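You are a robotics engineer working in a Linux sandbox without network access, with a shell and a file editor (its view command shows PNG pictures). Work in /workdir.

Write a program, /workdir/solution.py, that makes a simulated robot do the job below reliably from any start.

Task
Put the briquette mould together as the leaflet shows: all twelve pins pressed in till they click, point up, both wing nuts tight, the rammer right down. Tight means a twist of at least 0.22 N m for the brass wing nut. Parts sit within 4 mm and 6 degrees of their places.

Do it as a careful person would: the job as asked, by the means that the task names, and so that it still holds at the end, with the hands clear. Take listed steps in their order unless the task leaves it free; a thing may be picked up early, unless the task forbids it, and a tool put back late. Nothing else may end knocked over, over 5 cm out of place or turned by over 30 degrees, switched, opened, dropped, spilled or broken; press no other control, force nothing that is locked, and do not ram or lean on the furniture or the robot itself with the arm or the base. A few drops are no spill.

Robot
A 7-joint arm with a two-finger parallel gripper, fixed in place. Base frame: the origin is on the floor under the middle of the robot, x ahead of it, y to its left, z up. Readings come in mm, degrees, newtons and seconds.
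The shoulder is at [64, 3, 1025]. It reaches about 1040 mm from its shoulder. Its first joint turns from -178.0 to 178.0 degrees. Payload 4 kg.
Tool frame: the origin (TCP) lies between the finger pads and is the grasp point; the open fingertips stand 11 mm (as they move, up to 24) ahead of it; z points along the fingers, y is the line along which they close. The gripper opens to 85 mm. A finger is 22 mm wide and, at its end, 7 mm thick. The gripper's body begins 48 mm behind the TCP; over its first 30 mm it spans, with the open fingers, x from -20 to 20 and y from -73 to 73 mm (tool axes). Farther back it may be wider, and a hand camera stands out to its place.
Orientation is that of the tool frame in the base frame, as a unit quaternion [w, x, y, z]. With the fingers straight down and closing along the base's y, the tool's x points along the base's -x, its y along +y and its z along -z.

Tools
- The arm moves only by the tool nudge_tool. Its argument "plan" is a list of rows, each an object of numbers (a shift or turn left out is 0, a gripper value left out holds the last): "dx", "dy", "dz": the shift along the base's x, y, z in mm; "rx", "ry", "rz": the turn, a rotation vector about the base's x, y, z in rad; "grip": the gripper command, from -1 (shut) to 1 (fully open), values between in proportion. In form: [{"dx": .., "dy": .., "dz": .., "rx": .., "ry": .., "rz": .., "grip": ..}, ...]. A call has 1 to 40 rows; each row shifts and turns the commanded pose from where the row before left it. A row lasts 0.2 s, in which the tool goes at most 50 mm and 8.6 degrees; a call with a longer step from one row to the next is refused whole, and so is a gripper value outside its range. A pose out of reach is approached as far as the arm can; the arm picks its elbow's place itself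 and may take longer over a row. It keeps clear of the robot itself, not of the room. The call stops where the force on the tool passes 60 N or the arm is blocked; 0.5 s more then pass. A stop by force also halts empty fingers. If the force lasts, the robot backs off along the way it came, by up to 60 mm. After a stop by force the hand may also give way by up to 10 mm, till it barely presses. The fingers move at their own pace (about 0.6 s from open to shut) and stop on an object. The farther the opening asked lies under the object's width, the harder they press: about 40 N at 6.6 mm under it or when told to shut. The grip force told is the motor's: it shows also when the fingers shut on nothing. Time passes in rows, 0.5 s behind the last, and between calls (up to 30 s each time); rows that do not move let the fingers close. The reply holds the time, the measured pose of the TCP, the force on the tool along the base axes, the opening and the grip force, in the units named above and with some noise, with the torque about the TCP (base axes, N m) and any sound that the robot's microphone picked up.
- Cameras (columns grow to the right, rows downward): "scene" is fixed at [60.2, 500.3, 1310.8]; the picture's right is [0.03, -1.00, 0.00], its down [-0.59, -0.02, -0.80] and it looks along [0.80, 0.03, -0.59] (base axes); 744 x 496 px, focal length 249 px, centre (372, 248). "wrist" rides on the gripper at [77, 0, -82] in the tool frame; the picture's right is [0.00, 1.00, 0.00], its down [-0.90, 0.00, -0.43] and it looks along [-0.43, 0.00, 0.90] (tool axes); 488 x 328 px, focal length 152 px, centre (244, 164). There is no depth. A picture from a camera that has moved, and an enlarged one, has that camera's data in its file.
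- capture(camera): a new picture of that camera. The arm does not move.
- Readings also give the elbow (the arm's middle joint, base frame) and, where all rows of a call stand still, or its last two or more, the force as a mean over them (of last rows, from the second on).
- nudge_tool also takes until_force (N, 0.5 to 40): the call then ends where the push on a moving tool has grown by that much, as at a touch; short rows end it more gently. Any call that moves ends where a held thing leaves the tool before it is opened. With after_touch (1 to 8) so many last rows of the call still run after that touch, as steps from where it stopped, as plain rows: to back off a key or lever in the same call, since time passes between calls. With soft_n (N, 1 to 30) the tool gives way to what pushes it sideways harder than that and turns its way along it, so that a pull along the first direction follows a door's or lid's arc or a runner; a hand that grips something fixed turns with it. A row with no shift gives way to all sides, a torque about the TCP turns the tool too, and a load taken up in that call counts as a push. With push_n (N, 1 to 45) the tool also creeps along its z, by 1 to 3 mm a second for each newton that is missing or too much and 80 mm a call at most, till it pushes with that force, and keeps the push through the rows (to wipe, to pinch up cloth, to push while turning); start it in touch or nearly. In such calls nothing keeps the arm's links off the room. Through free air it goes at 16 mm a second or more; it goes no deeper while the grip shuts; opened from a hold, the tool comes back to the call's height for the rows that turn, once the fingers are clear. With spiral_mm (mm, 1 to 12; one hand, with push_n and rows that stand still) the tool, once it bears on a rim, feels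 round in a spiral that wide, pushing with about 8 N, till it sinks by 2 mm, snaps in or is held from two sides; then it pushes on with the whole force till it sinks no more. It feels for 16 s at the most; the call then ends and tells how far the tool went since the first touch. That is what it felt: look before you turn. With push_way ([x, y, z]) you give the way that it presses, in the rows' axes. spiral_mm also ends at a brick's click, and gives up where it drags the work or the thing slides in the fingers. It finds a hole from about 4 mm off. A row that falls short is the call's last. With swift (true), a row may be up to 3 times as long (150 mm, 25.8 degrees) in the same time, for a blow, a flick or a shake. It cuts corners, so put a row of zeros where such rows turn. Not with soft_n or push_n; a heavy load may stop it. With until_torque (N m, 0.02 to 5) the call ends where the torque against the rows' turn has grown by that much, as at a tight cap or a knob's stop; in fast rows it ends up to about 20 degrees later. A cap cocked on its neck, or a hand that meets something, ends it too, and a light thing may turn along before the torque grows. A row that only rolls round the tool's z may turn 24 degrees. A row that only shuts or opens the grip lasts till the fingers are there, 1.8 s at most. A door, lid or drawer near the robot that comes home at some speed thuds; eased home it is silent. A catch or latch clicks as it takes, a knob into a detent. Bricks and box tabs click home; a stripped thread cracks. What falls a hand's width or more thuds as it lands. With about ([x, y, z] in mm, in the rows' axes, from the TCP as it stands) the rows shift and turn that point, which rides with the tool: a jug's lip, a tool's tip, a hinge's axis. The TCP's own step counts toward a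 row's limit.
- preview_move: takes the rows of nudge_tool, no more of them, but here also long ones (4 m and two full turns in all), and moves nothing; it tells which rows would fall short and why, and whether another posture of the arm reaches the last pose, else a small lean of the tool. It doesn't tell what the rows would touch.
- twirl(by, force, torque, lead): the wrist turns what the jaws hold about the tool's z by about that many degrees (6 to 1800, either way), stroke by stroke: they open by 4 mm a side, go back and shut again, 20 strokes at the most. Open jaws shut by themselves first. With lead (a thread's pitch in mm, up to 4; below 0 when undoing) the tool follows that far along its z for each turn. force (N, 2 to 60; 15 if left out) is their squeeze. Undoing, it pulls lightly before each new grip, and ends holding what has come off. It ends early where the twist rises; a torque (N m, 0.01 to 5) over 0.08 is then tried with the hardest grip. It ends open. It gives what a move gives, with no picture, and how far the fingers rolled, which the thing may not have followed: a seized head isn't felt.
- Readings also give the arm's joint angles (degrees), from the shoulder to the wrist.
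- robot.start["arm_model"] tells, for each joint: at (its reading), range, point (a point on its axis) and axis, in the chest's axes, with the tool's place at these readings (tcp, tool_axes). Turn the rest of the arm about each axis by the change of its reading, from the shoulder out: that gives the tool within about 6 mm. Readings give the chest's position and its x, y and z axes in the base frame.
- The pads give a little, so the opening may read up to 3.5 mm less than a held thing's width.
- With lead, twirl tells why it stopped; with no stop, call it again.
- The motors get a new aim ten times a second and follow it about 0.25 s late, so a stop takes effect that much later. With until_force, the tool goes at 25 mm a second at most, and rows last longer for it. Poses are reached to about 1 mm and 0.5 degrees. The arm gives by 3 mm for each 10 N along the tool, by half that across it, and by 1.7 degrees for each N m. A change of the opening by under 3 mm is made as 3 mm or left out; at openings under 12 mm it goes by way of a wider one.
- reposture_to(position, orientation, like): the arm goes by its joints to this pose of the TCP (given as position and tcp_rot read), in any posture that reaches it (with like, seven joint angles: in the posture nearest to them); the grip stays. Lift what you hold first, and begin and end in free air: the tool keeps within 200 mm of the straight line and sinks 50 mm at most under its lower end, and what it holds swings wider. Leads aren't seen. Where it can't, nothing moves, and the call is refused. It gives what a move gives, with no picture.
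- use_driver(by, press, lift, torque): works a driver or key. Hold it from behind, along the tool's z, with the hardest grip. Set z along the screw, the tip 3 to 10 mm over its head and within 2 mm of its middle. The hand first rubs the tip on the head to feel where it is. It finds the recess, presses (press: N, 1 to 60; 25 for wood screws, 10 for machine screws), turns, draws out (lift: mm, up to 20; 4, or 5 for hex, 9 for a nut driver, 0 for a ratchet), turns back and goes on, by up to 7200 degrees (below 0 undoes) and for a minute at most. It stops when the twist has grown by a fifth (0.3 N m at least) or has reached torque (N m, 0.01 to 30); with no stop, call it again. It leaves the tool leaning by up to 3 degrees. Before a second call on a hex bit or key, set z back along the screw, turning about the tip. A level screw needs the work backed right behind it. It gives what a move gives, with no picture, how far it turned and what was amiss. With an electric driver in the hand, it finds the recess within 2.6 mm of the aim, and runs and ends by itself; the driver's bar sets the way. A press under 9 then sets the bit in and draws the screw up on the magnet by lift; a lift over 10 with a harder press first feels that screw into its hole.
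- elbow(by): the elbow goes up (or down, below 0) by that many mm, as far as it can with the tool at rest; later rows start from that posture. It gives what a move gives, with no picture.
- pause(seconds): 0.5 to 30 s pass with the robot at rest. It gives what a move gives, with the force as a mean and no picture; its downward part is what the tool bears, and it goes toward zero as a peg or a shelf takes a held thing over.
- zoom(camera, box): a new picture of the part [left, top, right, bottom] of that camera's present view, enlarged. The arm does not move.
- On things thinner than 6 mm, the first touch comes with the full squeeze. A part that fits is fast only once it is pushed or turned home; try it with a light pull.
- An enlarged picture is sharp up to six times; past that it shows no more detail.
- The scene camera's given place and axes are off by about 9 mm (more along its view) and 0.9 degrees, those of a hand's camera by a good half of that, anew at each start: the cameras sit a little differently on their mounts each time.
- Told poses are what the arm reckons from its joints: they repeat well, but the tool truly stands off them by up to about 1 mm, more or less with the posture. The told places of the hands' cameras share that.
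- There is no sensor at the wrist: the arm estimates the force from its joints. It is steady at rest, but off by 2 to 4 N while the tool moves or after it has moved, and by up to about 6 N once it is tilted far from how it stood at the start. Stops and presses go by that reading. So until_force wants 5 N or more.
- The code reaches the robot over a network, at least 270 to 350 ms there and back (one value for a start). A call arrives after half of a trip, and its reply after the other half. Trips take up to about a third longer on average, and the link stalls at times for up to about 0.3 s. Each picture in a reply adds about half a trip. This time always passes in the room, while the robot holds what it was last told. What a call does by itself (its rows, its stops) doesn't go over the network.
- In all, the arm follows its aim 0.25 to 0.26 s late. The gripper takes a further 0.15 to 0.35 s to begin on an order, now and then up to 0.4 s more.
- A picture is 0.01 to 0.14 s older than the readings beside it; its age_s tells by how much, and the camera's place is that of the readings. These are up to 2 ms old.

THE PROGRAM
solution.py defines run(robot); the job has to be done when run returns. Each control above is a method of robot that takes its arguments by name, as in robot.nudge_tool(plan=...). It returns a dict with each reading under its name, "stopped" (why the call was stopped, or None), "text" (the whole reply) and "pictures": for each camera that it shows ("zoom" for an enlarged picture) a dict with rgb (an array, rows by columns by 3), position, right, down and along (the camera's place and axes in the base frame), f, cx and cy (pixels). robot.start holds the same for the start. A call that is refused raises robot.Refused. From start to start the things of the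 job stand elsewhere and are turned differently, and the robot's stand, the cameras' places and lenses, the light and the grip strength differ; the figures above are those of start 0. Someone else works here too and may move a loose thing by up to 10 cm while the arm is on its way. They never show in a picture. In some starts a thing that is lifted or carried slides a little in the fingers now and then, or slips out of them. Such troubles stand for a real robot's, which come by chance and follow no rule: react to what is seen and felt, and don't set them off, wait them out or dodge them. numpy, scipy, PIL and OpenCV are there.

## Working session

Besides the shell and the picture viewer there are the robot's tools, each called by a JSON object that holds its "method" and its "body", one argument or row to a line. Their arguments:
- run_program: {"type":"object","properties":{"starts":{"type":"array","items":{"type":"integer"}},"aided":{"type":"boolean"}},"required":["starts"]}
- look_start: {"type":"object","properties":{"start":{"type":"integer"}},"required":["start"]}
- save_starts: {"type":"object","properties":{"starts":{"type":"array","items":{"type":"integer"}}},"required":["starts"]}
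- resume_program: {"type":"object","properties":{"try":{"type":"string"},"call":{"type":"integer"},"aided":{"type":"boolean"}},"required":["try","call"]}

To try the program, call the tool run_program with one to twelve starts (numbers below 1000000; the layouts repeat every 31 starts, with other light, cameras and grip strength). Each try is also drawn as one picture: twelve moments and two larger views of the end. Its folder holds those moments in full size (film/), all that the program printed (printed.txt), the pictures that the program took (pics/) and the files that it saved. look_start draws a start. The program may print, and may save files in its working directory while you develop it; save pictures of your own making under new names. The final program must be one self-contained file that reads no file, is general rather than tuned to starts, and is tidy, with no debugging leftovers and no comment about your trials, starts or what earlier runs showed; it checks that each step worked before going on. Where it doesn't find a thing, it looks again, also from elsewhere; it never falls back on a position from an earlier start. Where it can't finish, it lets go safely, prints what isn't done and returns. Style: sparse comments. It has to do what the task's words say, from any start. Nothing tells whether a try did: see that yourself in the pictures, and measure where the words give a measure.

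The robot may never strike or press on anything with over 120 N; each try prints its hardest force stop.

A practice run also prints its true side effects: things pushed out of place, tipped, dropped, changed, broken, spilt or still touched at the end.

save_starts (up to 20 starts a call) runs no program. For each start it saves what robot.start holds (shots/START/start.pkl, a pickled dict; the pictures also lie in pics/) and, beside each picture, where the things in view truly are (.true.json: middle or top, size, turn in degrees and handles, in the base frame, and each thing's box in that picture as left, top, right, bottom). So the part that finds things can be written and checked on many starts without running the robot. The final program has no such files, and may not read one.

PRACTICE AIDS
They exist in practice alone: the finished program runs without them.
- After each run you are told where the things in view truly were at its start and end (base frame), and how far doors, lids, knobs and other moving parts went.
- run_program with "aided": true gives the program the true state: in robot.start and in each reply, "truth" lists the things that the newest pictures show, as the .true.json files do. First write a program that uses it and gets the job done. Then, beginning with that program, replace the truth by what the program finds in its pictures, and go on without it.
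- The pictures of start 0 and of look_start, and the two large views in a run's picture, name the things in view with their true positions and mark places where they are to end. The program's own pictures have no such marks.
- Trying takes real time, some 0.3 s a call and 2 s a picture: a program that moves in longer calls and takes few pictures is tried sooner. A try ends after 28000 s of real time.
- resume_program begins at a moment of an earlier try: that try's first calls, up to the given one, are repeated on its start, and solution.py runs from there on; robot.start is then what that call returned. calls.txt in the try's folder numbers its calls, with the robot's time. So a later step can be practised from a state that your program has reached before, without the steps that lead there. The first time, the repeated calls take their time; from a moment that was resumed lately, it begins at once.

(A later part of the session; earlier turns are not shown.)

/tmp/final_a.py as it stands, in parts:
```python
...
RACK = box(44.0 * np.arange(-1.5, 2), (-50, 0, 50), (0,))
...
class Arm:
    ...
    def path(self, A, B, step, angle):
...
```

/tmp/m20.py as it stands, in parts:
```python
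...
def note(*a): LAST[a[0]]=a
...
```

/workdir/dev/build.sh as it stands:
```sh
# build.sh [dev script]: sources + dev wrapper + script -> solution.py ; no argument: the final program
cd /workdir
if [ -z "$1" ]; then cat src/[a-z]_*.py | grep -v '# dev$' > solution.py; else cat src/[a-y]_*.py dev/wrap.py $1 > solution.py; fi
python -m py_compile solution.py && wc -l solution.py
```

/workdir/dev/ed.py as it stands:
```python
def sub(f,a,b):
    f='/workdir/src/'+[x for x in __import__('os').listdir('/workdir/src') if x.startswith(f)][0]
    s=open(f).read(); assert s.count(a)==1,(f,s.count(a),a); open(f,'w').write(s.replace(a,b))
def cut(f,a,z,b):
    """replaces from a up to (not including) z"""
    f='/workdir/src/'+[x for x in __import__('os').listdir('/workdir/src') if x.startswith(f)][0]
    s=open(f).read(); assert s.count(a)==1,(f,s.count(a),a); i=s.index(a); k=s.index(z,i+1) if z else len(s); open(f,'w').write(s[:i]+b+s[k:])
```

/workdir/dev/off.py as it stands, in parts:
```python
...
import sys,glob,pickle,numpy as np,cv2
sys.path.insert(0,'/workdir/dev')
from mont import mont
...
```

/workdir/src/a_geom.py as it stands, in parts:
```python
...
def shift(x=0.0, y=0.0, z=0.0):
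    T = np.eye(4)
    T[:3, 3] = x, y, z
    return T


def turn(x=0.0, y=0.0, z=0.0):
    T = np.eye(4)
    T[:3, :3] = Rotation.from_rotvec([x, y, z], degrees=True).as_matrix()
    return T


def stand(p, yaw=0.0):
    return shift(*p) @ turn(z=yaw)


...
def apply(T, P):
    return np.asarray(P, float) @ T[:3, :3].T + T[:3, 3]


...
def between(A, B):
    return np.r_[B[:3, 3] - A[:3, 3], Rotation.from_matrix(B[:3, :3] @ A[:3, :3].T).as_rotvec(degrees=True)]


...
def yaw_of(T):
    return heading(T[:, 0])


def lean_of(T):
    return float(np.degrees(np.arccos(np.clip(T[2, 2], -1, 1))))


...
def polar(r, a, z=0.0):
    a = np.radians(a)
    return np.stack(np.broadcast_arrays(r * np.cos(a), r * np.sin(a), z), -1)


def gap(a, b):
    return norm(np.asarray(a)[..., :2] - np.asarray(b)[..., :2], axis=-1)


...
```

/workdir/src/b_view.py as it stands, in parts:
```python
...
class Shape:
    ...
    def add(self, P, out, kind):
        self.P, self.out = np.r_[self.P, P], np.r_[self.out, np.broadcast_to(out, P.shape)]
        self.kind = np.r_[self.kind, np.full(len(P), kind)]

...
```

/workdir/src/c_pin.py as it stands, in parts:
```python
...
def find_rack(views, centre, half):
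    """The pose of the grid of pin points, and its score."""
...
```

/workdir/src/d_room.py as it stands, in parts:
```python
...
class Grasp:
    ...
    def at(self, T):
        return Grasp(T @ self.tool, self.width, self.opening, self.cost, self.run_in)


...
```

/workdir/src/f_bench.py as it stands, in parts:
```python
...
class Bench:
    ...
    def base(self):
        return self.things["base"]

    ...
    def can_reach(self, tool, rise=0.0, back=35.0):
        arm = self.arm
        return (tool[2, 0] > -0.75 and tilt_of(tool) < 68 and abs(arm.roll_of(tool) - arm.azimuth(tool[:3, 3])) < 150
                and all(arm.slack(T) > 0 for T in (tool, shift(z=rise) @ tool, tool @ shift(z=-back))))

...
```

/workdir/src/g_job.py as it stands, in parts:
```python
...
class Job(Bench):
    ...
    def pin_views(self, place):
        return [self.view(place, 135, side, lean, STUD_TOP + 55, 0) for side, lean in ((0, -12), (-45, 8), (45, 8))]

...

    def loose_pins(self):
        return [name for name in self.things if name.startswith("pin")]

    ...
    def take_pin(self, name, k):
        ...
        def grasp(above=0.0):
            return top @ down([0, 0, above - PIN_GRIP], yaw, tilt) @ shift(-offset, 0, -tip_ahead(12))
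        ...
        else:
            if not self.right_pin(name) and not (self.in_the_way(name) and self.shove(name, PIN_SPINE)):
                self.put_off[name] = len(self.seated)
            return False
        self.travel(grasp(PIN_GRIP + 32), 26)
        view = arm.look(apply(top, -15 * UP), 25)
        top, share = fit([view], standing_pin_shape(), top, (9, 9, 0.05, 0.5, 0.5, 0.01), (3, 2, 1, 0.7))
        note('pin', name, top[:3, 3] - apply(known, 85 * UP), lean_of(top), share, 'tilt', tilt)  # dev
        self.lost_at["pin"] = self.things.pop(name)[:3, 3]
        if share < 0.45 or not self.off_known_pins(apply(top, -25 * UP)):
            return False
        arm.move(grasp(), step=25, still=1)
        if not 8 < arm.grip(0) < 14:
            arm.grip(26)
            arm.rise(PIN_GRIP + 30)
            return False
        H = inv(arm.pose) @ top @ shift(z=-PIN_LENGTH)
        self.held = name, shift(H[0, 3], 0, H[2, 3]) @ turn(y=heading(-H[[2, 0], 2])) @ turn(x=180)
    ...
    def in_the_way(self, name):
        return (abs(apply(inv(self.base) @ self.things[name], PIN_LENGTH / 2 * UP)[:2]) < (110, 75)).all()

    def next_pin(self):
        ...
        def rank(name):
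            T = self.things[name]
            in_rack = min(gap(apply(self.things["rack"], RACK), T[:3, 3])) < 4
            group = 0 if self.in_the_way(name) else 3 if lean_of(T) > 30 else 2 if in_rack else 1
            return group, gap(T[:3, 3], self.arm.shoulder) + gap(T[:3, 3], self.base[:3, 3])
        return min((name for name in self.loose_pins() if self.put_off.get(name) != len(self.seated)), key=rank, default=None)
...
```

```bash
cd /workdir; cat src/c_parts.py src/c_pin.py src/d_nut.py
```

```text
# ---------------------------------------------------------------- the parts

HOLES = np.r_[polar(15.0, 45 + 90 * np.arange(4)), polar(36.5, 22.5 + 45 * np.arange(8))]
RACK = box(44.0 * np.arange(-1.5, 2), (-50, 0, 50), (0,))
BOARD_THICK, BASE_THICK, STUD_AT, STUD_TOP = 12.0, 20.0, 80.0, 93.0
PIN_LENGTH, PIN_DEPTH, PIN_GRIP = 85.0, 16.0, 28.0
LIFTER_THICK, POST_AT, POST_TOP = 4.5, 74.3, 40.0
BARREL_HIGH, BARREL_WALL = 74.0, 53.4
RAMMER_HIGH, KNOB_AT = 116.0, 102.0
NUT_SEAT, PITCH = 80.0, 1.25

SEATS = {"lifter": np.eye(4), "barrel": shift(z=LIFTER_THICK), "rammer": shift(z=LIFTER_THICK)}

# The room that each part takes up, as convex pieces.
BULK = {
    "board": [box((-450, 450), (-170, 170), (0,))],
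    "rack": [box((-90, 90), (-72, 72), (-70,))],
    "base": [box((-100, 100), (-65, 65), (0,))] + [drum(4, 0, STUD_TOP, (x, 0)) for x in (-STUD_AT, STUD_AT)],
    "pin": [drum(6, 0, PIN_LENGTH - 9), drum(2.25, PIN_LENGTH - 9, PIN_LENGTH)],
    "lifter": [drum(59, 0, LIFTER_THICK), box((-13, 13), (-86, -70, 70, 86), (0, LIFTER_THICK))]
    + [drum(7.5, 0, POST_TOP, (0, y)) for y in (-POST_AT, POST_AT)],
    "barrel": [drum(55, 0, BARREL_HIGH)] + [box((56 * s, 75 * s, 93 * s), (-14, 14), (71, BARREL_HIGH)) for s in (-1, 1)],
    "rammer": [drum(50, 0, 10.5), drum(17, 90, RAMMER_HIGH)],
}


def warmth(rgb):
    return (rgb[..., 0] - rgb[..., 2]) / (rgb[..., 0] + rgb[..., 2] + 60)


def board_shape():
    """Origin in the middle of the top face, x along it."""
    s = Shape(warmth)
    for z, kind in ((0, s.FAR), (-BOARD_THICK, s.NEAR)):
        s.line(*box((450,), (-170, 170), (z,)), *box((-450,), (170, -170), (z,)), np.array([450, -170, z]), kind=kind)
    return s


def base_shape(pins=(), barrel=False):
    """Origin in the middle of the top face, x through the studs."""
    s = Shape(greenness, level=-2.2, period=180)
    for k in pins:
        s.rod(HOLES[k], 7.0, 0, PIN_LENGTH - PIN_DEPTH, sides=False)
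    if barrel:
        s.rod((0, 0), 57.0, 0, LIFTER_THICK + BARREL_HIGH, sides=False)
    for side in (0, 180):
        R = turn(z=side)
        s.rod(apply(R, [STUD_AT, 0, 0]), 4.5, 0, STUD_TOP, sides=False)
        for z, kind in ((-2.2, s.FAR), (-BASE_THICK, s.NEAR)):
            s.line(*apply(R, [[99.7, -59, z], [99.7, 59, z]]), kind=kind)
            s.line(*apply(R, [[94, 64.5, z], [-94, 64.5, z]]), kind=kind)
    return s


def lifter_shape():
    """Origin under the middle, y through the posts."""
    s = Shape(level=LIFTER_THICK, period=180)
    for c in HOLES:
        s.ring(c + LIFTER_THICK * UP, 6.5, hole=True)
    for z, kind in ((LIFTER_THICK, s.FAR), (0, s.NEAR)):
        s.ring([0, 0, z], 58.8, kind, keep=lambda P: abs(P[:, 0]) > 15)
        for side in (0, 180):
            s.line(*apply(turn(z=side), [[12.9, 61, z], [12.9, 85.8, z], [-12.9, 85.8, z], [-12.9, 61, z]]), kind=kind)
    for y in (-POST_AT, POST_AT):
        s.rod((0, y), 7.6, LIFTER_THICK, POST_TOP)
        s.ring([0, y, POST_TOP - 1], 7.6, s.FAR)
    return s


def barrel_shape():
    """Origin under the middle, x through the ears."""
    s = Shape(redness, level=BARREL_HIGH, period=180)
    s.ring([0, 0, BARREL_HIGH], 54.7, s.FAR, keep=lambda P: abs(P[:, 1]) > 16)
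    s.ring([0, 0, 0], 54.7, s.NEAR, keep=lambda P: abs(P[:, 1]) > 24)
    s.ring([0, 0, BARREL_HIGH], 52.1, s.INNER, hole=True)
    for side in (0, 180):
        R = turn(z=side)
        for z, kind in ((BARREL_HIGH, s.FAR), (BARREL_HIGH - 2.5, s.NEAR)):
            s.ring(apply(R, [STUD_AT, 0, z]), 5.1, kind, hole=True)
            s.line(*apply(R, [[57, -13.8, z], [92.9, -13.8, z], [92.9, 13.8, z], [57, 13.8, z]]), kind=kind)
    s.rod((0, 0), 54.7, 0, BARREL_HIGH - 3.5)
    return s


def rammer_shape():
    """Origin under the middle of its plate."""
    s = Shape(level=10.5, period=90)
    for c in HOLES:
        s.ring(c + 10.5 * UP, 6.4, hole=True)
    s.ring([0, 0, 10.5], 49.8)
    s.ring([0, 0, 0], 49.8, s.NEAR)
    s.rod((0, 0), 5.0, 10.5, 89)
    s.rod((0, 0), 17.0, 90, 110)
    s.ring([0, 0, 111], 17.0, s.FAR)
    return s


# A pin: origin in the middle of its flat end, z toward the point.
PIN = Solid([np.concatenate(BULK["pin"])])
PIN_SPINE = np.outer(np.linspace(4, PIN_LENGTH - 4, 13), UP)


def standing_pin_shape():
    """Origin at the point."""
    s = Shape()
    s.ring([0, 0, 0], 2.25)
    s.rod((0, 0), 6.0, -10, 0, taper=0.375)
    s.rod((0, 0), 6.0, -60, -10)
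    return s


def lying_pin_shape():
    """Origin in the middle, x along it."""
    s = Shape(steeliness, period=180)
    for y in (-6.0, 6.0):
        s.line(np.array([6.5 * y, y, 0]), np.array([-6.5 * y, y, 0]))
    return s


def tip_map(views, centre, half):
    """How much each place on that level looks like a pin's small bare top, and the places."""
    total, count = 0.0, 0.0
    for view in views:
        rgb, valid, P = view.plan(shift(*centre), half, 1.0)
        pale = (rgb[..., 2] - 0.5 * rgb[..., 0]) / (cv2.GaussianBlur(rgb[..., 0], (0, 0), 8) + 30)
        image = cv2.GaussianBlur(3 * pale + 9 * steeliness(rgb), (0, 0), 1.0)
        around = np.max([np.roll(image, (v, u), (0, 1)) for u, v, _ in np.rint(polar(7.5, np.arange(0, 360, 30))).astype(int)], 0)
        valid = ndimage.binary_erosion(valid, iterations=8)
        total, count = total + np.tanh(np.maximum(image - around, 0)) * valid, count + valid
    return total / np.maximum(count, 2), P


def find_tips(views, centre, half, heights):
    """The pin points that the views agree on about that place and at those heights over it, best first."""
    scores, places = zip(*(tip_map(views, centre + z * UP, half) for z in heights))
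    score = np.array(scores)
    return [places[score[:, v, u].argmax()][v, u] for v, u in peaks(score.max(0), 15, 20) if score[:, v, u].max() > 0.42]


def find_rack(views, centre, half):
    """The pose of the grid of pin points, and its score."""
    spot, P = tip_map(views, centre, half)
    spot = cv2.GaussianBlur(spot.astype(np.float32), (0, 0), 1.0)
    best = (None, 0.0)
    for yaw in np.arange(0, 180, 1.5):
        total = sum(np.roll(spot, (-v, -u), (0, 1)) for u, v, _ in np.rint(apply(turn(z=yaw), RACK)).astype(int)) / len(RACK)
        k = np.unravel_index(total.argmax(), total.shape)
        if total[k] > best[1]:
            best = stand(P[k], yaw), float(total[k])
    return best


def fit_standing_pin(views, tip, leans=((0, 1), (7, 6), (14, 9), (22, 12), (30, 15), (38, 18))):
    """The pose of the pin whose point is there, and the share of its edges that match."""
    shape, best = standing_pin_shape(), (None, 0.0)
    for lean in np.concatenate([polar(r, np.linspace(0, 360, n, endpoint=False)) for r, n in leans]):
        if best[1] < 0.75:
            best = max(best, fit(views, shape, stand(tip) @ turn(*lean), (2, 2, 2, 8, 8, 0.01), (3, 2, 1)), key=lambda f: f[1])
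    return best[0] @ shift(z=-PIN_LENGTH) if best[1] else None, best[1]


def off_pin(T, p):
    """How far the place is from the axis of the pin."""
    p = apply(inv(T), p)
    return norm(p - np.clip(p[2], 0, PIN_LENGTH) * UP)


def rest_pin(ground, middle, yaw):
    """The pose in which a pin with its middle over that place lies on the ground."""
    s = np.arange(-41, 42, 2.0)
    z = ground.height(middle + np.outer(s, polar(1.0, yaw))) + np.interp(s, (33.5, 42.5), (6, 2.25))
    slope = (z[s > 0] - z[s < 0, None]) / (s[s > 0] - s[s < 0, None])
    level = z[s < 0, None] - slope * s[s < 0, None]
    k = np.unravel_index(level.argmax(), level.shape)
    return stand(np.r_[middle[:2], level[k]], yaw) @ turn(y=90 - np.degrees(np.arctan(slope[k])))


def steel_strip(views, ground, near):
    """The pose, about its middle, in which a pin near that place covers the most steel colour and leaves the least around it."""
    maps = [cv2.GaussianBlur(np.tanh(12 * steeliness(v.rgb) - 0.5), (0, 0), 0.8 * v.scale(near)) for v in views]
    length = np.linspace(-39, 33, 9)
    along, across, sign = np.r_[box(length, (-3, 3), (1,)), box(length, (-9, 9), (-1,)), box((-40,), (-3, 3), (1.5,)),
                                box((-45.5,), (-3, 3), (-2,)), box((41,), (-5, 5), (-1.5,)), [[39, 0, 3], [45.5, 0, -2]]].T

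    def clear(middle, axis):
        return ground.above(middle[:, None] + length[:, None] * axis[:, None])

    def score(middle, axis):
        total = np.minimum(3 * (clear(middle, axis) - 4), 0) + np.minimum(20 - clear(middle, axis), 0)
        for view, image in zip(views, maps):
            side = np.cross(axis, middle - view.eye)
            side /= norm(side, axis=1)[:, None]
            uv = view.project(middle[:, None] + along[:, None] * axis[:, None] + across[:, None] * side[:, None])
            total += (view.sample(view.free, uv) * (view.sample(image, uv) - np.median(image))) @ sign
        return total
    rng = np.random.default_rng(0)
    axis = rng.normal(size=(30000, 3)) * (1, 1, 0.4)
    axis /= norm(axis, axis=1)[:, None]
    middle = near + rng.uniform(-24, 24, axis.shape)
    middle[:, 2] += 6 - clear(middle, axis)
    for spread in (3, 2, 1.2, 0.8, 0.5, 0):
        best = np.argsort(-score(middle, axis))[:100].repeat(40 if spread else 1)
        middle, axis = middle[best], axis[best] + rng.normal(size=(len(best), 3)) * spread / 35
        axis /= norm(axis, axis=1)[:, None]
        middle = middle + spread * (rng.normal(size=axis.shape) + 2 * rng.normal(size=(len(best), 1)) * axis)
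        axis[1::2] *= -1
    return stand(middle[0], heading(axis[0])) @ turn(y=np.degrees(np.arccos(axis[0, 2])))


def fit_lying_pin(views, ground, near):
    """The pose of the pin that lies or leans about there, and the share of its edges that match."""
    whole = Solid([PIN.pieces[0] - PIN_LENGTH / 2 * UP])
    rough, found = steel_strip(views, ground, near), []
    for flip, doubt in ((0, 0.0), (180, 0.04)):
        for along in (0, -2.5, 2.5):
            T = rough @ shift(z=along) @ turn(x=flip)
            rest = fit(views, whole, rest_pin(ground, T[:3, 3], heading(T[:, 2])), (3, 3, 0.03, 0.03, 0.03, 3), (3, 1.5, 1, 1))
            free = fit(views, whole, T, (3, 3, 2, 3, 3, 3), (2.5, 1.5, 1, 1))
            found += [(rest[0], rest[1] - doubt), (free[0], free[1] - doubt - 0.08)]
    T, share = max(found, key=lambda f: f[1])
    return T @ shift(z=-PIN_LENGTH / 2), share


def spot_pins(views, centre, half):
    """Rough poses of the pins that the views show standing or lying about that place on the board."""
    found = [stand(tip - PIN_LENGTH * UP) for tip in find_tips(views, centre, half, np.arange(70, 108, 3.0))]
    lying = [g for z in (6, 16, 26) for g in search(views, lying_pin_shape(), centre + z * UP, half, 1.5, 8, 14) if g[1] > 0.335]
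    lying.sort(key=lambda g: -g[1])
    for k, (T, _) in enumerate(lying):
        if all((abs(apply(inv(other), T[:3, 3])[:2]) > (45, 8)).any() for other, _ in lying[:k]):
            found.append(T @ turn(y=90) @ shift(z=-PIN_LENGTH / 2))
    return found
# A wing nut: origin under its hub, z along the thread, x through the wings.
HUB_RADIUS, HUB_HIGH, WING_THICK = 8.3, 12.2, 3.7
WING = np.array([[7.0, 2.7], [13.8, 5.6], [20.6, 16.2], [18.8, 21.8], [12.3, 20.9], [7.0, 11.5]])
NUT_PIECES = [drum(HUB_RADIUS, 0, HUB_HIGH)] + [
    np.array([[s * x, y * WING_THICK / 2, z] for x, z in WING for y in (-1, 1)]) for s in (-1, 1)]
NUT_MIDDLE = np.array([0.0, 0.0, 11.0])
NUT_SPINE = np.array([[-17.0, 0, 15], [-9, 0, 9], [0, 0, 7], [9, 0, 9], [17, 0, 15]])
NUT = Solid(NUT_PIECES)
BULK["nut"] = NUT_PIECES


def nut_holds(points):
    """Ways to shut the fingers on a nut: the points that they would meet, the direction, and how far that is askew."""
    yield points[np.hypot(points[:, 0], points[:, 1]) < HUB_RADIUS + 0.1], np.array([0.0, 1.0, 0.0]), 0
    for askew in (0, -17, 17):
        yield points[points[:, 2] > HUB_HIGH + 1], polar(1.0, askew), abs(askew)
    for s in (-1, 1):
        along = np.array([0.517 * s, 0, 0.856])
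        for askew in (0, -16, 16, -32, 32, -48, 48):
            yield points[points @ along > 15], turn(*askew * along)[:3, :3] @ [0.856 * s, 0, -0.517], abs(askew)


def brass_spots(view):
    """Labels of the patches that are yellower than the wood, and the yellowness they were cut at."""
    b = brassiness(view.rgb) * (view.free > 0)
    warm = b[(b > 0.1) & (view.rgb[..., 0] > 1.15 * view.rgb[..., 1])]
    cut = max(np.median(warm) + 0.11, 0.3) if len(warm) > 0.1 * b.size else 0.33
    labels, _ = ndimage.label(ndimage.binary_closing(b > cut, iterations=1))
    return labels, b, cut


def with_glare(view, brass, scale):
    """Adds the small white patches that touch the brass."""
    pale = view.rgb.min(2)
    labels, count = ndimage.label((pale > 0.8 * view.rgb.max(2)) & (pale > 1.2 * np.median(pale)) & (view.free > 0))
    small = np.bincount(labels.ravel()) < 300 * scale ** 2
    touching = np.isin(np.arange(count + 1), labels[ndimage.binary_dilation(brass, iterations=3)])
    return brass | (small & touching)[labels]


def spot_nuts(view, z):
    """Places at the height z where the picture shows brass of a nut's size."""
    labels, b, cut = brass_spots(view)
    brass = with_glare(view, labels > 0, view.f / (view.eye[2] - z))
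    joined = ndimage.label(ndimage.binary_dilation(brass, iterations=2))[0] * brass
    found = []
    for k, part in enumerate(ndimage.find_objects(joined), 1):
        v, u = np.nonzero(joined[part] == k)
        uv = np.c_[u + part[1].start, v + part[0].start]
        p = view.on_plane(uv.mean(0), z)
        scale = view.scale(p)
        if 90 < len(uv) / scale ** 2 < 900 and np.ptp(uv, axis=0).max() / scale < 70 and b[uv[:, 1], uv[:, 0]].max() > cut + 0.1:
            found.append(p)
    return found


def brass(view, near):
    return with_glare(view, brass_spots(view)[0] > 0, view.scale(near))


NUT_PATCH = Patch(NUT, NUT_MIDDLE, brass, (70, 1200), (9, 4, 2, 1.2),
                  ((0, 0), (90, 0), (90, 30), (90, -30), (90, 65), (90, -65), (55, 0), (125, 0), (180, 0)))
```

```bash
cd /workdir; cat src/d_room.py src/d_tumble.py; cat dev/full.sh
```

```text
# ---------------------------------------------------------------- keeping clear

@lru_cache(64)
def finger_points(width, spacing=4.0):
    """Points on the pads and links of the fingers, in the tool frame."""
    tip, w = tip_ahead(width), width / 2
    knuckle, joint, root = np.array([[w + 7.7, tip - 44.5], [w + 25.7, tip - 51], [13.2, -77.5]])

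    def link(*ends):
        return (np.array(ends)[:, None] + polar(6.5, np.arange(0, 360, 45))[:, :2]).reshape(-1, 2)
    points = []
    for half, outline in ((11, [(w, tip), (w + 7, tip), (w + 7, tip - 38), (w, tip - 38)]),
                          (7.5, [(w + 7, tip), (w + 13.5, tip - 5), (w + 13.5, tip - 38)]),
                          (15, link(knuckle, joint)), (15, link(joint, (54 + w / 5, -64 - w / 2))),
                          (20, link(0.8 * knuckle + 0.2 * root, root))):
        corners = np.array(outline)[ConvexHull(outline).vertices]
        for a, b in zip(corners, np.roll(corners, -1, 0)):
            points += [(x, *p) for p in np.linspace(a, b, int(norm(b - a) / spacing) + 1, endpoint=False)
                       for x in np.linspace(-half, half, int(2 * half / spacing) + 2)]
    return np.r_[points, np.multiply(points, [1, -1, 1])]


BODY = np.concatenate([drum(r, z, z - 15) for r, z in ((40, -72), (44, -102), (45, -132), (48, -170), (48, -215), (48, -260), (48, -305))]
                      + [box((55, 68, 82, 96), (-22, -8, 8, 22), (-112, -90, -70))])


class Relief:
    """The height of everything known on the table, as two maps: a close one and one with room to spare."""
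    CELL = 1.5

    def __init__(self, centre, table, pieces):
        self.corner = np.asarray(centre[:2]) - 750
        self.close = np.full((1000, 1000), table, np.float32)
        for P in sorted(pieces, key=lambda P: P[:, 2].max()):
            hull = cv2.convexHull(np.rint((P[:, :2] - self.corner) / self.CELL * 16).astype(np.int32))
            cv2.fillConvexPoly(self.close, hull, float(P[:, 2].max()), shift=4)
        self.roomy = cv2.dilate(self.close, cv2.getStructuringElement(cv2.MORPH_ELLIPSE, (17, 17)))
        self.close = cv2.dilate(self.close, cv2.getStructuringElement(cv2.MORPH_CROSS, (3, 3)))

    def height(self, P, roomy=False):
        k = np.clip(np.rint((P[..., :2] - self.corner) / self.CELL).astype(int), 0, 999)
        return (self.roomy if roomy else self.close)[k[..., 1], k[..., 0]]

    def above(self, P, roomy=False):
        return (P[..., 2] - self.height(P, roomy)).min(-1)

    def hit(self, eye, p, above):
        """Where the line of sight to p comes down to that height over the things."""
        ray = np.linspace(eye, p + 0.1 * (p - eye), 300)
        return ray[np.argmax(ray[:, 2] < self.height(ray) + above)]

    def clearance(self, T, *widths):
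        """How far the hand stays above things at this pose, at each of these openings."""
        fingers = np.concatenate([finger_points(w) for w in widths])
        return min(self.above(apply(T, fingers)), self.above(apply(T, BODY), True) - 4)


class Grasp:
    """A pose of the tool, the width that it shuts on, the opening it comes with, its cost, and how far it comes straight."""

    def __init__(self, tool, width, opening, cost=0.0, run_in=35.0):
        self.tool, self.width, self.opening, self.cost, self.run_in = tool, width, opening, cost, run_in

    def at(self, T):
        return Grasp(T @ self.tool, self.width, self.opening, self.cost, self.run_in)


def tilt_of(tool):
    return 180 - lean_of(tool)


def tools_across(axis, tilts):
    """The orientations that close along the axis, leaning by each tilt, with the camera on the upper side."""
    for y in (axis / norm(axis), -axis / norm(axis)):
        z = y * y[2] - UP
        T = np.eye(4)
        T[:3, :3] = np.c_[np.cross(y, z) / norm(z), y, z / norm(z)]
        for tilt in tilts:
            yield T @ turn(y=tilt)


def skin(pieces, spacing=1.2):
    """Points spread over the edges of convex pieces."""
    points = []
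    for P in pieces:
        hull = ConvexHull(P)
        for face, others, plane in zip(hull.simplices, hull.neighbors, hull.equations):
            for k, other in enumerate(others):
                if plane[:3] @ hull.equations[other, :3] < 0.999:
                    a, b = P[np.delete(face, k)]
                    points.append(np.linspace(a, b, int(norm(b - a) / spacing) + 2))
    points = np.concatenate(points)
    return points[np.unique(np.rint(points / spacing), axis=0, return_index=True)[1]]


def pinches(points, centre, axis, width, relief, cost=0.0):
    """Grasps of a small part, given by points on it, that close along the axis about centre.

    A grasp costs less the deeper both contacts lie in the pads."""
    opening, tip = max(width + 9, 16), tip_ahead(width)
    fingers = np.r_[finger_points(width, 9.0), finger_points(opening, 9.0)]
    fingers = fingers[fingers[:, 2] > tip - 47]
    offsets = box(np.arange(-12, 13, 2.0), (0,), np.arange(0, 17, 1.0))
    found = []
    for R in tools_across(axis, range(-66, 67, 6)):
        Q = (points - centre) @ R[:3, :3]
        depth = np.minimum(11 - abs(Q[:, 0] + offsets[:, :1]), offsets[:, 2:] - Q[:, 2])
        side = Q[:, 1]
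        hold = np.minimum(*(np.max(depth, 1, where=(s * side > width / 2 - 1.0), initial=-9) for s in (-1, 1)))
        foul = np.max(depth, 1, where=abs(side) > width / 2 + 1.5, initial=-9)
        at = centre - (offsets * [1, 0, -1] + tip * UP) @ R[:3, :3].T
        room = relief.above(at[:, None] + apply(R, fingers))
        worth = np.where((foul < -1.2) & (room > 0.4), np.minimum(hold, 6) + 0.3 * np.minimum(room, 3) + 0.4 * np.minimum(-foul, 3), -9)
        k = worth.argmax()
        if worth[k] > 0 and hold[k] > 1.5:
            found.append(Grasp(shift(*at[k]) @ R, width, opening, cost - worth[k]))
    return found


def wall_grasps(angles, tilts, depths, run_in=35.0):
    """Grasps of the barrel's wall, with the part of the pads that is below the rim centred on it."""
    pad = box(np.linspace(-11, 11, 12), (0,), -np.arange(37.0))
    for tilt in tilts:
        for depth in depths:
            tip = down([0, 0, -depth], 0, tilt)
            below = apply(tip, pad)[apply(tip, pad)[:, 2] < 0, 0]
            if apply(tip, [-14, 0, -42])[2] > 3:
                tool = shift(-(below.min() + below.max()) / 2) @ tip @ shift(z=-tip_ahead(3))
                for a, flip in [(a, flip) for a in angles for flip in (-90, 90)]:
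                    yield Grasp(stand(polar(BARREL_WALL - 0.4, a, BARREL_HIGH), a + flip) @ tool, 3.5, 20, -0.15 * depth, run_in)



# ---------------------------------------------------------------- parts that have tumbled

class Plate(Solid):
    """A solid whose first piece is a round plate with the twelve holes."""

    def __init__(self, radius, thick, period, flat, raised):
        super().__init__([drum(radius, 0, thick, step=9)] + flat + raised)
        self.radius, self.thick, self.period = radius, thick, period
        self.flat, self.raised = Solid(self.pieces[:-len(raised)]), Solid(raised)
        self.holes, self.face = Shape(), Shape()
        for c in HOLES:
            self.holes.ring(c, 6.5, hole=True)
            self.face.ring(c, 6.5, hole=True)
        self.face.ring([0, 0, 0], radius)

    def seen_from(self, eye):
        parts, (P, along, out) = [super().seen_from(eye)], self.holes.seen_from(eye)
        if eye[2] > 0.3 * norm(eye):
            parts = [self.flat.seen_from(eye), self.raised.seen_from(eye), (P + self.thick * UP, along, out)]
        elif eye[2] < -0.3 * norm(eye):
            parts.append((P, along, out))
        return [np.concatenate(column) for column in zip(*parts)]

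    def spot(self, view, place, half=130, step=2.0):
        """Likely poses of the face that is toward the camera, however it slants, best first."""
        plane = facing(place, view.eye)
        rgb, valid, P = view.plan(plane, half, step)
        field, out, found = edge_field(rgb, valid, None), polar(1.0, np.arange(0, 360, 6))[:, :2], []
        for size in 1.13 ** np.arange(-2, 4):
            for slant in np.arccos(0.86 ** np.arange(8)):
                for a in np.linspace(0, 180, int(22 * np.sin(slant) * np.tan(slant) ** 0.5) + 1, endpoint=False):
                    M = size * turn(*polar(np.degrees(slant), a))[:2, :2] / step
                    normals = out @ inv(M) @ [1, 1j]
                    hole, rim = (correlate(field, r * out @ M.T @ [1, 1j], (normals / abs(normals)) ** 2) for r in (6.5, self.radius))
                    hole = np.pad(hole, 32)
                    for roll in range(0, 90, 9):
                        corners = 32 + np.rint(apply(turn(z=roll), HOLES)[:, :2] @ M.T).astype(int)
                        score = 3 * rim + sum(hole[v:v + len(rim), u:u + len(rim)] for u, v in corners)
                        k = np.unravel_index(score.argmax(), score.shape)
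                        found.append((score[k], view.eye + (P[k] - view.eye) / size, np.degrees(slant), a, roll))
        chosen = []
        for _, p, slant, a, roll in sorted(found, key=lambda f: -f[0]):
            if len(chosen) < 8 and sum(norm(view.project(p) - view.project(T[:3, 3])) < 15 for T in chosen) < 4:
                sight = facing(apply(inv(plane), p), apply(inv(plane), view.eye))
                chosen += [plane @ sight @ turn(*polar(s * slant, a)) @ turn(z=roll) for s in (-1, 1)]
        return chosen

    def find(self, views, near):
        """The pose of the solid that the views show near that place, and the share of its edges that match."""
        loose, faces = (20, 20, 20, 15, 15, 15), []
        for view in views:
            faces += [fit([view], self.face, T, loose, (4, 3, 2, 1.5, 1)) for T in self.spot(view, near)]
        sides = [turn(z=a) @ side for a in range(0, self.period, 90) for side in (shift(z=-self.thick), turn(x=180))]
        fits = [fit(views, self, T @ side, loose, (4, 3, 2, 1.5, 1)) for T, _ in sorted(faces, key=lambda f: -f[1])[:5] for side in sides]
        return max(fits, key=lambda f: (f[1] - 0.3) * sum(len(self.seen_from(apply(inv(f[0]), v.eye))[0]) for v in views))


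LIFTER = Plate(58.8, LIFTER_THICK, 180, [box((-12.9, 12.9), (-85.8, 85.8), (0, LIFTER_THICK))],
               [drum(7.6, LIFTER_THICK, POST_TOP, (0, y)) for y in (-POST_AT, POST_AT)])
RAMMER = Plate(49.8, 10.5, 90, [], [drum(5, 10.5, 90), drum(17, 90, 112)])
BARREL = Solid([drum(54.7, 0, BARREL_HIGH, step=9), box((-92.9, 92.9), (-13.8, 13.8), (BARREL_HIGH - 2.5, BARREL_HIGH))], redness)
BARREL_PATCH = Patch(BARREL, 40 * UP, lambda view, near: (redness(view.rgb) > 0.25) & (view.free > 0), (2500, 40000), (27, 9, 4, 2, 1.2),
                     [(0, 0), (180, 0)] + [(tip, roll) for tip in (35, 65, 90, 115, 145) for roll in range(0, 180, 30)])



def lifter_holds():
    """Grasps of the plate's rim by its faces, and of a tab from below."""
    rim = [Grasp(stand(polar(45, a, LIFTER_THICK / 2), a + skew) @ turn(y=-90) @ turn(z=90) @ shift(z=-tip_ahead(4)),
                 LIFTER_THICK, 22, abs(a) / 60 + abs(skew) / 40, 45)
           for a in range(-60, 61, 15) for skew in range(-45, 46, 15) if abs(a + skew) <= 60]
    tab = [Grasp(shift(y=POST_AT) @ turn(z=90) @ turn(y=tilt) @ shift(z=11 - tip_ahead(26)), 25.8, 38, 1) for tilt in (-30, -15, 0, 15)]
    return [g.at(turn(z=side)) for g in rim + tab for side in (0, 180)]


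def barrel_holds():
    """Grasps of the wall at either end."""
    ears = Relief(np.zeros(2), -200, BULK["barrel"][1:])
    grasps = list(wall_grasps(range(0, 360, 15), (0, 20, 36, 48), (16, 11), 55))
    return [g for g in grasps if ears.clearance(g.tool, g.width, g.opening) > 1] + [g.at(shift(z=BARREL_HIGH) @ turn(x=180)) for g in grasps]


def rammer_holds():
    """Grasps of the rod."""
    return [Grasp(down(46 * UP, a, tilt) @ shift(z=9 - tip_ahead(10)), 10, 30, 0, 55) for a in range(0, 360, 20) for tilt in (50, 57, 64, 80, 100)]


# For each part: its solid, its finder, its grasps, and the leans from which it comes to stand when it is let go.
TUMBLED = {"lifter": (LIFTER, LIFTER.find, lifter_holds, (26, -26, 36, -36)),
           "barrel": (BARREL, BARREL_PATCH.find, barrel_holds, (0,)),
           "rammer": (RAMMER, RAMMER.find, rammer_holds, (0,))}
# full.sh [extra dev file]: the whole job under the spy
cd /workdir
( [ -n "$1" ] && cat $1; sed 's/^def run(/def body(/' src/z_run.py; echo 'def run(robot): guarded(body,robot)' ) > /tmp/full.py
[ -n "$1" ] && sed -i 's/^    job = Job(robot)/    job = Job(robot); extra(job)/' /tmp/full.py
sh dev/build.sh /tmp/full.py
```

```bash
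cd /workdir; cat /tmp/x1.py | head -50; echo ------; cat dev/wrap.py; echo ------; cat dev/skip.sh; cat dev/rep.py; ls /tmp/x*.py
```

```text
def sabotage(j,odds,seed):
    """drops held things now and then"""
    arm=j.arm; rng=np.random.default_rng(seed); run0=arm.run
    def run(poses,width=None,**kw):
        if j.held and not kw and width is None and len(poses)>6 and rng.random()<odds.get(j.held[0].split()[0],0):
            m=int(rng.uniform(0,1)*(len(poses)-3))
            if m and run0(poses[:m]): return True
            run0(poses[m:m+3],j.held_width+12); arm.grip(0); note('SABOTAGE',j.held[0],m,len(poses),apply(inv(j.base),(arm.pose@j.held[1])[:3,3])); arm.reply['stopped']='left the tool'; return True
        return run0(poses,width,**kw)
    arm.run=run
def extra(j): sabotage(j,dict(pin=0.0,lifter=0.45,barrel=0.4,nut=0.12,rammer=0.5),int(abs(j.arm.aim[0,3]*10+j.arm.wide['rgb'].sum()))%9999)
------
# ---- dev only
import pickle,traceback
np.set_printoptions(precision=1,suppress=True,linewidth=200)
LOG=[];TXT=[];STATE={}
def note(*a): TXT.append('[%d %.0f] '%(Spy.n,Spy.t)+' '.join(str(np.round(x,2)) if isinstance(x,(float,np.ndarray)) else str(x) for x in a))
class Spy:
    n=0;t=0;truth=None;calls=[]
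    def __init__(s,rb): s.rb=rb; s.start=rb.start; s.Refused=rb.Refused; Spy.truth=rb.start.get('truth')
    def __getattr__(s,name):
        def f(**kw):
            r=getattr(s.rb,name)(**kw); Spy.n+=1; Spy.t=r.get('time_s',Spy.t); Spy.truth=r.get('truth',Spy.truth)
            Spy.calls.append((Spy.n,name,kw,{k:v for k,v in r.items() if k!='pictures'})); return r
        return f
_vi=View.__init__
_look=Arm.look
def look(s,*a,**k):
    keep={}
    def vi(v,pic,*b,**c): keep['pic']=pic; _vi(v,pic,*b,**c)
    View.__init__=vi; v=_look(s,*a,**k); View.__init__=_vi
    import sys; fr=sys._getframe(1); tag=STATE.pop('tag',None) or fr.f_code.co_name+'/'+fr.f_back.f_code.co_name
    p=dict(keep['pic']); p['rgb']=cv2.imencode('.png',p['rgb'])[1]
    LOG.append(dict(n=Spy.n,tag=tag,pic=p,tool=v.tool,width=s.width,mount=s.mount.copy(),truth=Spy.truth)); STATE['mount']=s.mount
    return v
Arm.look=look
def pp(T): return '%s y%.1f l%.1f'%(T[:3,3].round(1),yaw_of(T),lean_of(T))
def truth(name,near=None,r=60): return [(t['centre'],t['yaw'],t['tilt']) for t in Spy.truth or [] if name in t['name'] and (near is None or gap(t['centre'],near)<r)]
def guarded(body,robot):
    try: body(Spy(robot))
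    except Exception: note(traceback.format_exc()); print(traceback.format_exc()[-250:])
    finally:
        pickle.dump(dict(views=LOG,calls=Spy.calls,state=STATE),open('log.pkl','wb')); open('notes.txt','w').write('\n'.join(TXT)+'\n')
import copy,base64
def checkpoint(j,label):
    a={k:v for k,v in j.arm.__dict__.items() if k not in('robot','run')}; a['reply']={k:v for k,v in a['reply'].items() if k not in('pictures','truth')}
    a['wide']=dict(a['wide'],rgb=a['wide']['rgb'][:,:,:1]*0)
    STATE.setdefault('cp',{})[label]=(Spy.n,copy.deepcopy((a,{k:v for k,v in j.__dict__.items() if k not in('robot','arm','carry')}))); note('== checkpoint',label)
def restore(robot):
    import zlib
    n,(a,d)=pickle.loads(zlib.decompress(base64.b64decode(RESUME))); j=Job.__new__(Job); j.__dict__.update(d); j.robot=robot; j.__dict__.setdefault('tried',[])
    j.arm=Arm.__new__(Arm); j.arm.__dict__.update(a); j.arm.robot=robot; j.arm.wide['rgb']=np.repeat(a['wide']['rgb'],3,2); Spy.n=n; return j
------
# skip.sh extra "k,k,..": the job under the spy without those steps
cd /workdir; sh dev/full.sh $1
sed -i "s/^    for k, (what, step) in enumerate(steps):/&\n        if k in ($2,): continue/" solution.py; python -m py_compile solution.py
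# rep.py RUN... : the unusual events and the end state
import sys,pickle,re,numpy as np
for d in sys.argv[1:]:
    print('=====',d); L=open(d+'/notes.txt').read().split('\n')
    for l in L:
        if re.search(r'SNAG|DROP|SABOT|Trace|Error|home|measure pin|right pin',l): print(l[:170])
    cp=[re.match(r'\[(\d+) (\d+)\] == checkpoint (\d+)',l) for l in L]; print('steps',' '.join('%s:%s'%(m[3],m[1]) for m in cp if m))
    print(' | '.join(re.sub(r'\[\d+ \d+\] tighten ','',l).split('[(')[0].replace('  ',' ')[:60] for l in L if '] tighten' in l))
    print('stud',[l.split()[3:5] for l in L if '] stud' in l],'slip',[l.split()[6] for l in L if '] slip on' in l],'knob',[l.split()[3] for l in L if '] knob' in l],'ins',sum('] in ' in l for l in L))
    D=pickle.load(open(d+'/log.pkl','rb')); last={}
    for n,name,kw,r in D['calls']:
        for t in r.get('truth') or []:
            if 'nut' in t['name'] and t['centre'][2]>840: last[(round(t['centre'][0]/40),round(t['centre'][1]/40))]=(n,t['centre'])
    print('nuts',list(last.values()),'max force',max(np.linalg.norm(c[3].get('force',0)) for c in D['calls']).round(),'heard',{str(c[3].get('heard'))[:40] for c in D['calls']})
/tmp/x1.py
/tmp/x2.py
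/tmp/x3.py
/tmp/x3a.py
/tmp/x4.py
/tmp/x5.py
```

```bash
cd /workdir; cp -r src /tmp/src_bak8; cat > /tmp/e2.py <<'EOF'
import sys; sys.path.insert(0,'/workdir/dev')
from ed import *
sub('c_pin', '''def find_rack(views, centre, half):
    """The pose of the grid of pin points, and its score."""''', '''def find_rack(views, centre, half, tips=RACK, yaws=range(180)):
    """The pose of the grid of pin points, and its score."""''')
sub('c_pin', '''    for yaw in np.arange(0, 180, 1.5):
        total = sum(np.roll(spot, (-v, -u), (0, 1)) for u, v, _ in np.rint(apply(turn(z=yaw), RACK)).astype(int)) / len(RACK)
''', '''    for yaw in yaws:
        total = sum(np.roll(spot, (-v, -u), (0, 1)) for u, v, _ in np.rint(apply(turn(z=yaw), tips)).astype(int)) / len(tips)
''')
sub('g_', '''    def loose_pins(self):
''', '''    def follow_rack(self):
        """True if the rack, which is loose, is seen elsewhere with the pins that are left in it."""
        known, names = self.things["rack"], list(filter(self.in_rack, self.loose_pins()))
        if len(names) < 3:
            return False
        tips = apply(inv(known), [self.things[name][:3, 3] for name in names])
        rack, score = find_rack(self.pin_views(known[:3, 3]), known[:3, 3], 190, tips, yaw_of(known) + np.arange(-45, 46))
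        note('follow rack', len(names), between(known, rack), score)  # dev
        if score < 0.4 or gap(apply(rack, tips), apply(known, tips)).max() < 6:
            return False
        for name in names + ["rack"]:
            self.things[name] = rack @ inv(known) @ self.things[name]
        return True

    def in_rack(self, name):
        T = self.things[name]
        return lean_of(T) < 30 and min(gap(apply(self.things["rack"], RACK), T[:3, 3])) < 4

    def loose_pins(self):
''')
sub('g_', '''            in_rack = min(gap(apply(self.things["rack"], RACK), T[:3, 3])) < 4
            group = 0 if self.in_the_way(name) else 3 if lean_of(T) > 30 else 2 if in_rack else 1
''', '''            group = 0 if self.in_the_way(name) else 3 if lean_of(T) > 30 else 2 if self.in_rack(name) else 1
''')
sub('g_', '''        self.lost_at["pin"] = self.things.pop(name)[:3, 3]
        if share < 0.45 or''', '''        if share < 0.45 and self.in_rack(name) and self.follow_rack():
            return False
        self.lost_at["pin"] = self.things.pop(name)[:3, 3]
        if share < 0.45 or''')
EOF
python /tmp/e2.py
cat > /tmp/x6.py <<'EOF'
def extra(j):
    """pretends that things were moved by shifting what is believed"""
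    rng=np.random.default_rng(int(abs(j.arm.aim[0,3]*10+j.arm.wide['rgb'].sum()))%9999); done=set()
    def M(p): return stand(p+polar(rng.uniform(40,100),rng.uniform(0,360)),rng.uniform(-20,20))@shift(*-p)
    take0,pin0,set0,carry0=j.take,j.take_pin,j.set_pin,j.carry
    kr,kb=rng.integers(0,9),rng.integers(0,12)
    def take(name,grasp,shape):
        if name not in done:
            done.add(name); m=M(j.things[name][:3,3])
            for _ in range(50):
                if j.can_reach(m@grasp.tool,30): break
                m=M(j.things[name][:3,3])
            note('SABOTAGE move',name,between(j.things[name],m@j.things[name])); j.things[name]=m@j.things[name]; grasp=grasp.at(m)
        return take0(name,grasp,shape)
    def take_pin(name,k):
        if len(j.seated)==kr and 'rack' not in done:
            done.add('rack'); m=M(j.things['rack'][:3,3])
            while gap((m@j.things['rack'])[:3,3],j.base[:3,3])<205: m=M(j.things['rack'][:3,3])
            note('SABOTAGE move rack',between(j.things['rack'],m@j.things['rack']))
            for n in list(filter(j.in_rack,j.loose_pins()))+['rack']: j.things[n]=m@j.things[n]
        return pin0(name,k)
    j.take,j.take_pin=take,take_pin
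    CL=(take,take_pin)
_cp=checkpoint
def checkpoint(j,label): note('== checkpoint',label)
EOF
sh dev/full.sh /tmp/x6.py
```

```text
2422 solution.py
```

{"method": "run_program", "body": {
  "starts": [48,50,75],
  "aided": true
}}

```text
start 48: the program ran to its end; ended at 3025 s after 1430 calls; force stops 0; side effects: bm pin8 on the floor; picture: runs/038_start48/film.png
truly, at the start (base frame, mm): briquette lifter middle [643.0, 233.0, 767.0], turned -135.0 degrees; mould barrel middle [837.0, 181.0, 784.0], turned 35.0 degrees; coal rammer middle [458.0, 618.0, 805.0], turned 168.0 degrees; core pin middle [216.0, 527.0, 789.0], turned -45.0 degrees; core pin middle [247.0, 496.0, 789.0], turned -45.0 degrees; core pin middle [278.0, 465.0, 789.0], turned -45.0 degrees; core pin middle [309.0, 433.0, 789.0], turned -45.0 degrees; core pin middle [251.0, 562.0, 789.0], turned -45.0 degrees; core pin middle [282.0, 531.0, 789.0], turned -45.0 degrees; core pin middle [313.0, 500.0, 789.0], turned -45.0 degrees; core pin middle [344.0, 469.0, 789.0], turned -45.0 degrees; core pin middle [286.0, 598.0, 789.0], turned -45.0 degrees; core pin middle [317.0, 566.0, 789.0], turned -45.0 degrees; core pin middle [349.0, 535.0, 789.0], turned -45.0 degrees; core pin middle [380.0, 504.0, 789.0], turned -45.0 degrees; brass wing nut middle [600.0, 42.0, 743.0], turned 5.0 degrees
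truly, at the end (base frame, mm): coal rammer middle [458.0, 618.0, 805.0], turned 168.0 degrees; core pin middle [453.0, 387.0, 794.0], turned -46.0 degrees; core pin middle [451.0, 354.0, 793.0], turned -45.0 degrees; tea cloth middle [394.0, 896.0, 754.0], its own corners [[381.0, 961.0, 736.0], [456.0, 867.0, 736.0], [374.0, 896.0, 776.0], [306.0, 967.0, 736.0]], 24% lying open; briquette mould board middle [509.0, 396.0, 749.0], turned -45.0 degrees; briquette mould foot middle [467.0, 354.0, 803.0], turned -45.0 degrees; briquette mould leaflet middle [733.0, 605.0, 868.0], turned -44.0 degrees
Could not press in the pins: a pin is missing or out of the fingers' reach.
Not done: press in the pins; put the lifter over the pins; check the pins; find the wing nuts; put the barrel on; put on the first wing nut; put on the second wing nut; tighten the second wing nut; tighten the first wing nut; check the second wing nut; push the rammer right down.

start 50: the program ran to its end; ended at 1632 s after 731 calls; force stops 0; side effects: none; picture: runs/038_start50/film.png
truly, at the start (base frame, mm): briquette lifter middle [760.0, 202.0, 767.0], turned -45.0 degrees; mould barrel middle [955.0, 212.0, 784.0], turned -45.0 degrees; coal rammer middle [592.0, 732.0, 801.0], turned 44.0 degrees; core pin middle [357.0, 527.0, 789.0], turned -45.0 degrees; core pin middle [388.0, 496.0, 789.0], turned -45.0 degrees; core pin middle [419.0, 465.0, 789.0], turned -45.0 degrees; core pin middle [450.0, 433.0, 789.0], turned -45.0 degrees; core pin middle [392.0, 562.0, 789.0], turned -45.0 degrees; core pin middle [424.0, 531.0, 789.0], turned -45.0 degrees; core pin middle [455.0, 500.0, 789.0], turned -45.0 degrees; core pin middle [486.0, 469.0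, 789.0], turned -45.0 degrees; core pin middle [428.0, 598.0, 789.0], turned -45.0 degrees; core pin middle [459.0, 566.0, 789.0], turned -45.0 degrees; core pin middle [490.0, 535.0, 789.0], turned -45.0 degrees; core pin middle [521.0, 504.0, 789.0], turned -45.0 degrees; brass wing nut middle [763.0, 19.0, 743.0], turned -109.0 degrees
truly, at the end (base frame, mm): briquette lifter middle [607.0, 353.0, 787.0], turned -45.0 degrees; mould barrel middle [607.0, 352.0, 809.0], turned -45.0 degrees; coal rammer middle [607.0, 353.0, 830.0], turned 45.0 degrees; core pin middle [622.0, 319.0, 793.0], turned -46.0 degrees; core pin middle [641.0, 367.0, 793.0], turned -53.0 degrees; core pin middle [593.0, 353.0, 793.0], turned -45.0 degrees; core pin middle [623.0, 353.0, 793.0], turned -45.0 degrees; core pin middle [594.0, 319.0, 793.0], turned -43.0 degrees; core pin middle [642.0, 339.0, 793.0], turned -44.0 degrees; core pin middle [608.0, 338.0, 793.0], turned -45.0 degrees; core pin middle [608.0, 368.0, 793.0], turned -46.0 degrees; core pin middle [574.0, 339.0, 793.0], turned -81.0 degrees; core pin middle [574.0, 367.0, 793.0], turned -44.0 degrees; core pin middle [594.0, 387.0, 793.0], turned -46.0 degrees; core pin middle [622.0, 387.0, 793.0], turned -44.0 degrees; brass wing nut middle [551.0, 410.0, 858.0], turned 44.0 degrees
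The mould is assembled.

start 75: the program ran to its end; ended at 2043 s after 882 calls; force stops 0; side effects: none; picture: runs/038_start75/film.png
truly, at the start (base frame, mm): briquette lifter middle [583.0, 237.0, 767.0], turned -45.0 degrees; mould barrel middle [778.0, 248.0, 784.0], turned -45.0 degrees; coal rammer middle [391.0, 704.0, 805.0], turned -101.0 degrees; core pin middle [180.0, 562.0, 789.0], turned -45.0 degrees; core pin middle [211.0, 531.0, 789.0], turned -45.0 degrees; core pin middle [242.0, 500.0, 789.0], turned -45.0 degrees; core pin middle [273.0, 469.0, 789.0], turned -45.0 degrees; core pin middle [215.0, 598.0, 789.0], turned -45.0 degrees; core pin middle [247.0, 566.0, 789.0], turned -45.0 degrees; core pin middle [278.0, 535.0, 789.0], turned -45.0 degrees; core pin middle [309.0, 504.0, 789.0], turned -45.0 degrees; core pin middle [251.0, 633.0, 789.0], turned -45.0 degrees; core pin middle [282.0, 602.0, 789.0], turned -45.0 degrees; core pin middle [313.0, 571.0, 789.0], turned -45.0 degrees; core pin middle [344.0, 540.0, 789.0], turned -45.0 degrees; brass wing nut middle [610.0, 74.0, 755.0], turned -131.0 degrees
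truly, at the end (base frame, mm): briquette lifter middle [431.0, 389.0, 787.0], turned 135.0 degrees; mould barrel middle [431.0, 388.0, 809.0], turned 135.0 degrees; coal rammer middle [430.0, 388.0, 830.0], turned -135.0 degrees; core pin middle [445.0, 355.0, 793.0], turned -46.0 degrees; core pin middle [445.0, 422.0, 793.0], turned -45.0 degrees; core pin middle [416.0, 389.0, 793.0], turned -46.0 degrees; core pin middle [446.0, 389.0, 794.0], turned -45.0 degrees; core pin middle [417.0, 423.0, 793.0], turned -52.0 degrees; core pin middle [465.0, 403.0, 793.0], turned -46.0 degrees; core pin middle [431.0, 404.0, 793.0], turned -45.0 degrees; core pin middle [397.0, 375.0, 793.0], turned -47.0 degrees; core pin middle [398.0, 403.0, 793.0], turned -44.0 degrees; core pin middle [465.0, 375.0, 793.0], turned -29.0 degrees; core pin middle [431.0, 374.0, 793.0], turned -45.0 degrees; brass wing nut middle [488.0, 332.0, 858.0], turned 74.0 degrees; brass wing nut middle [375.0, 446.0, 858.0], turned 59.0 degrees
The mould is assembled.
```

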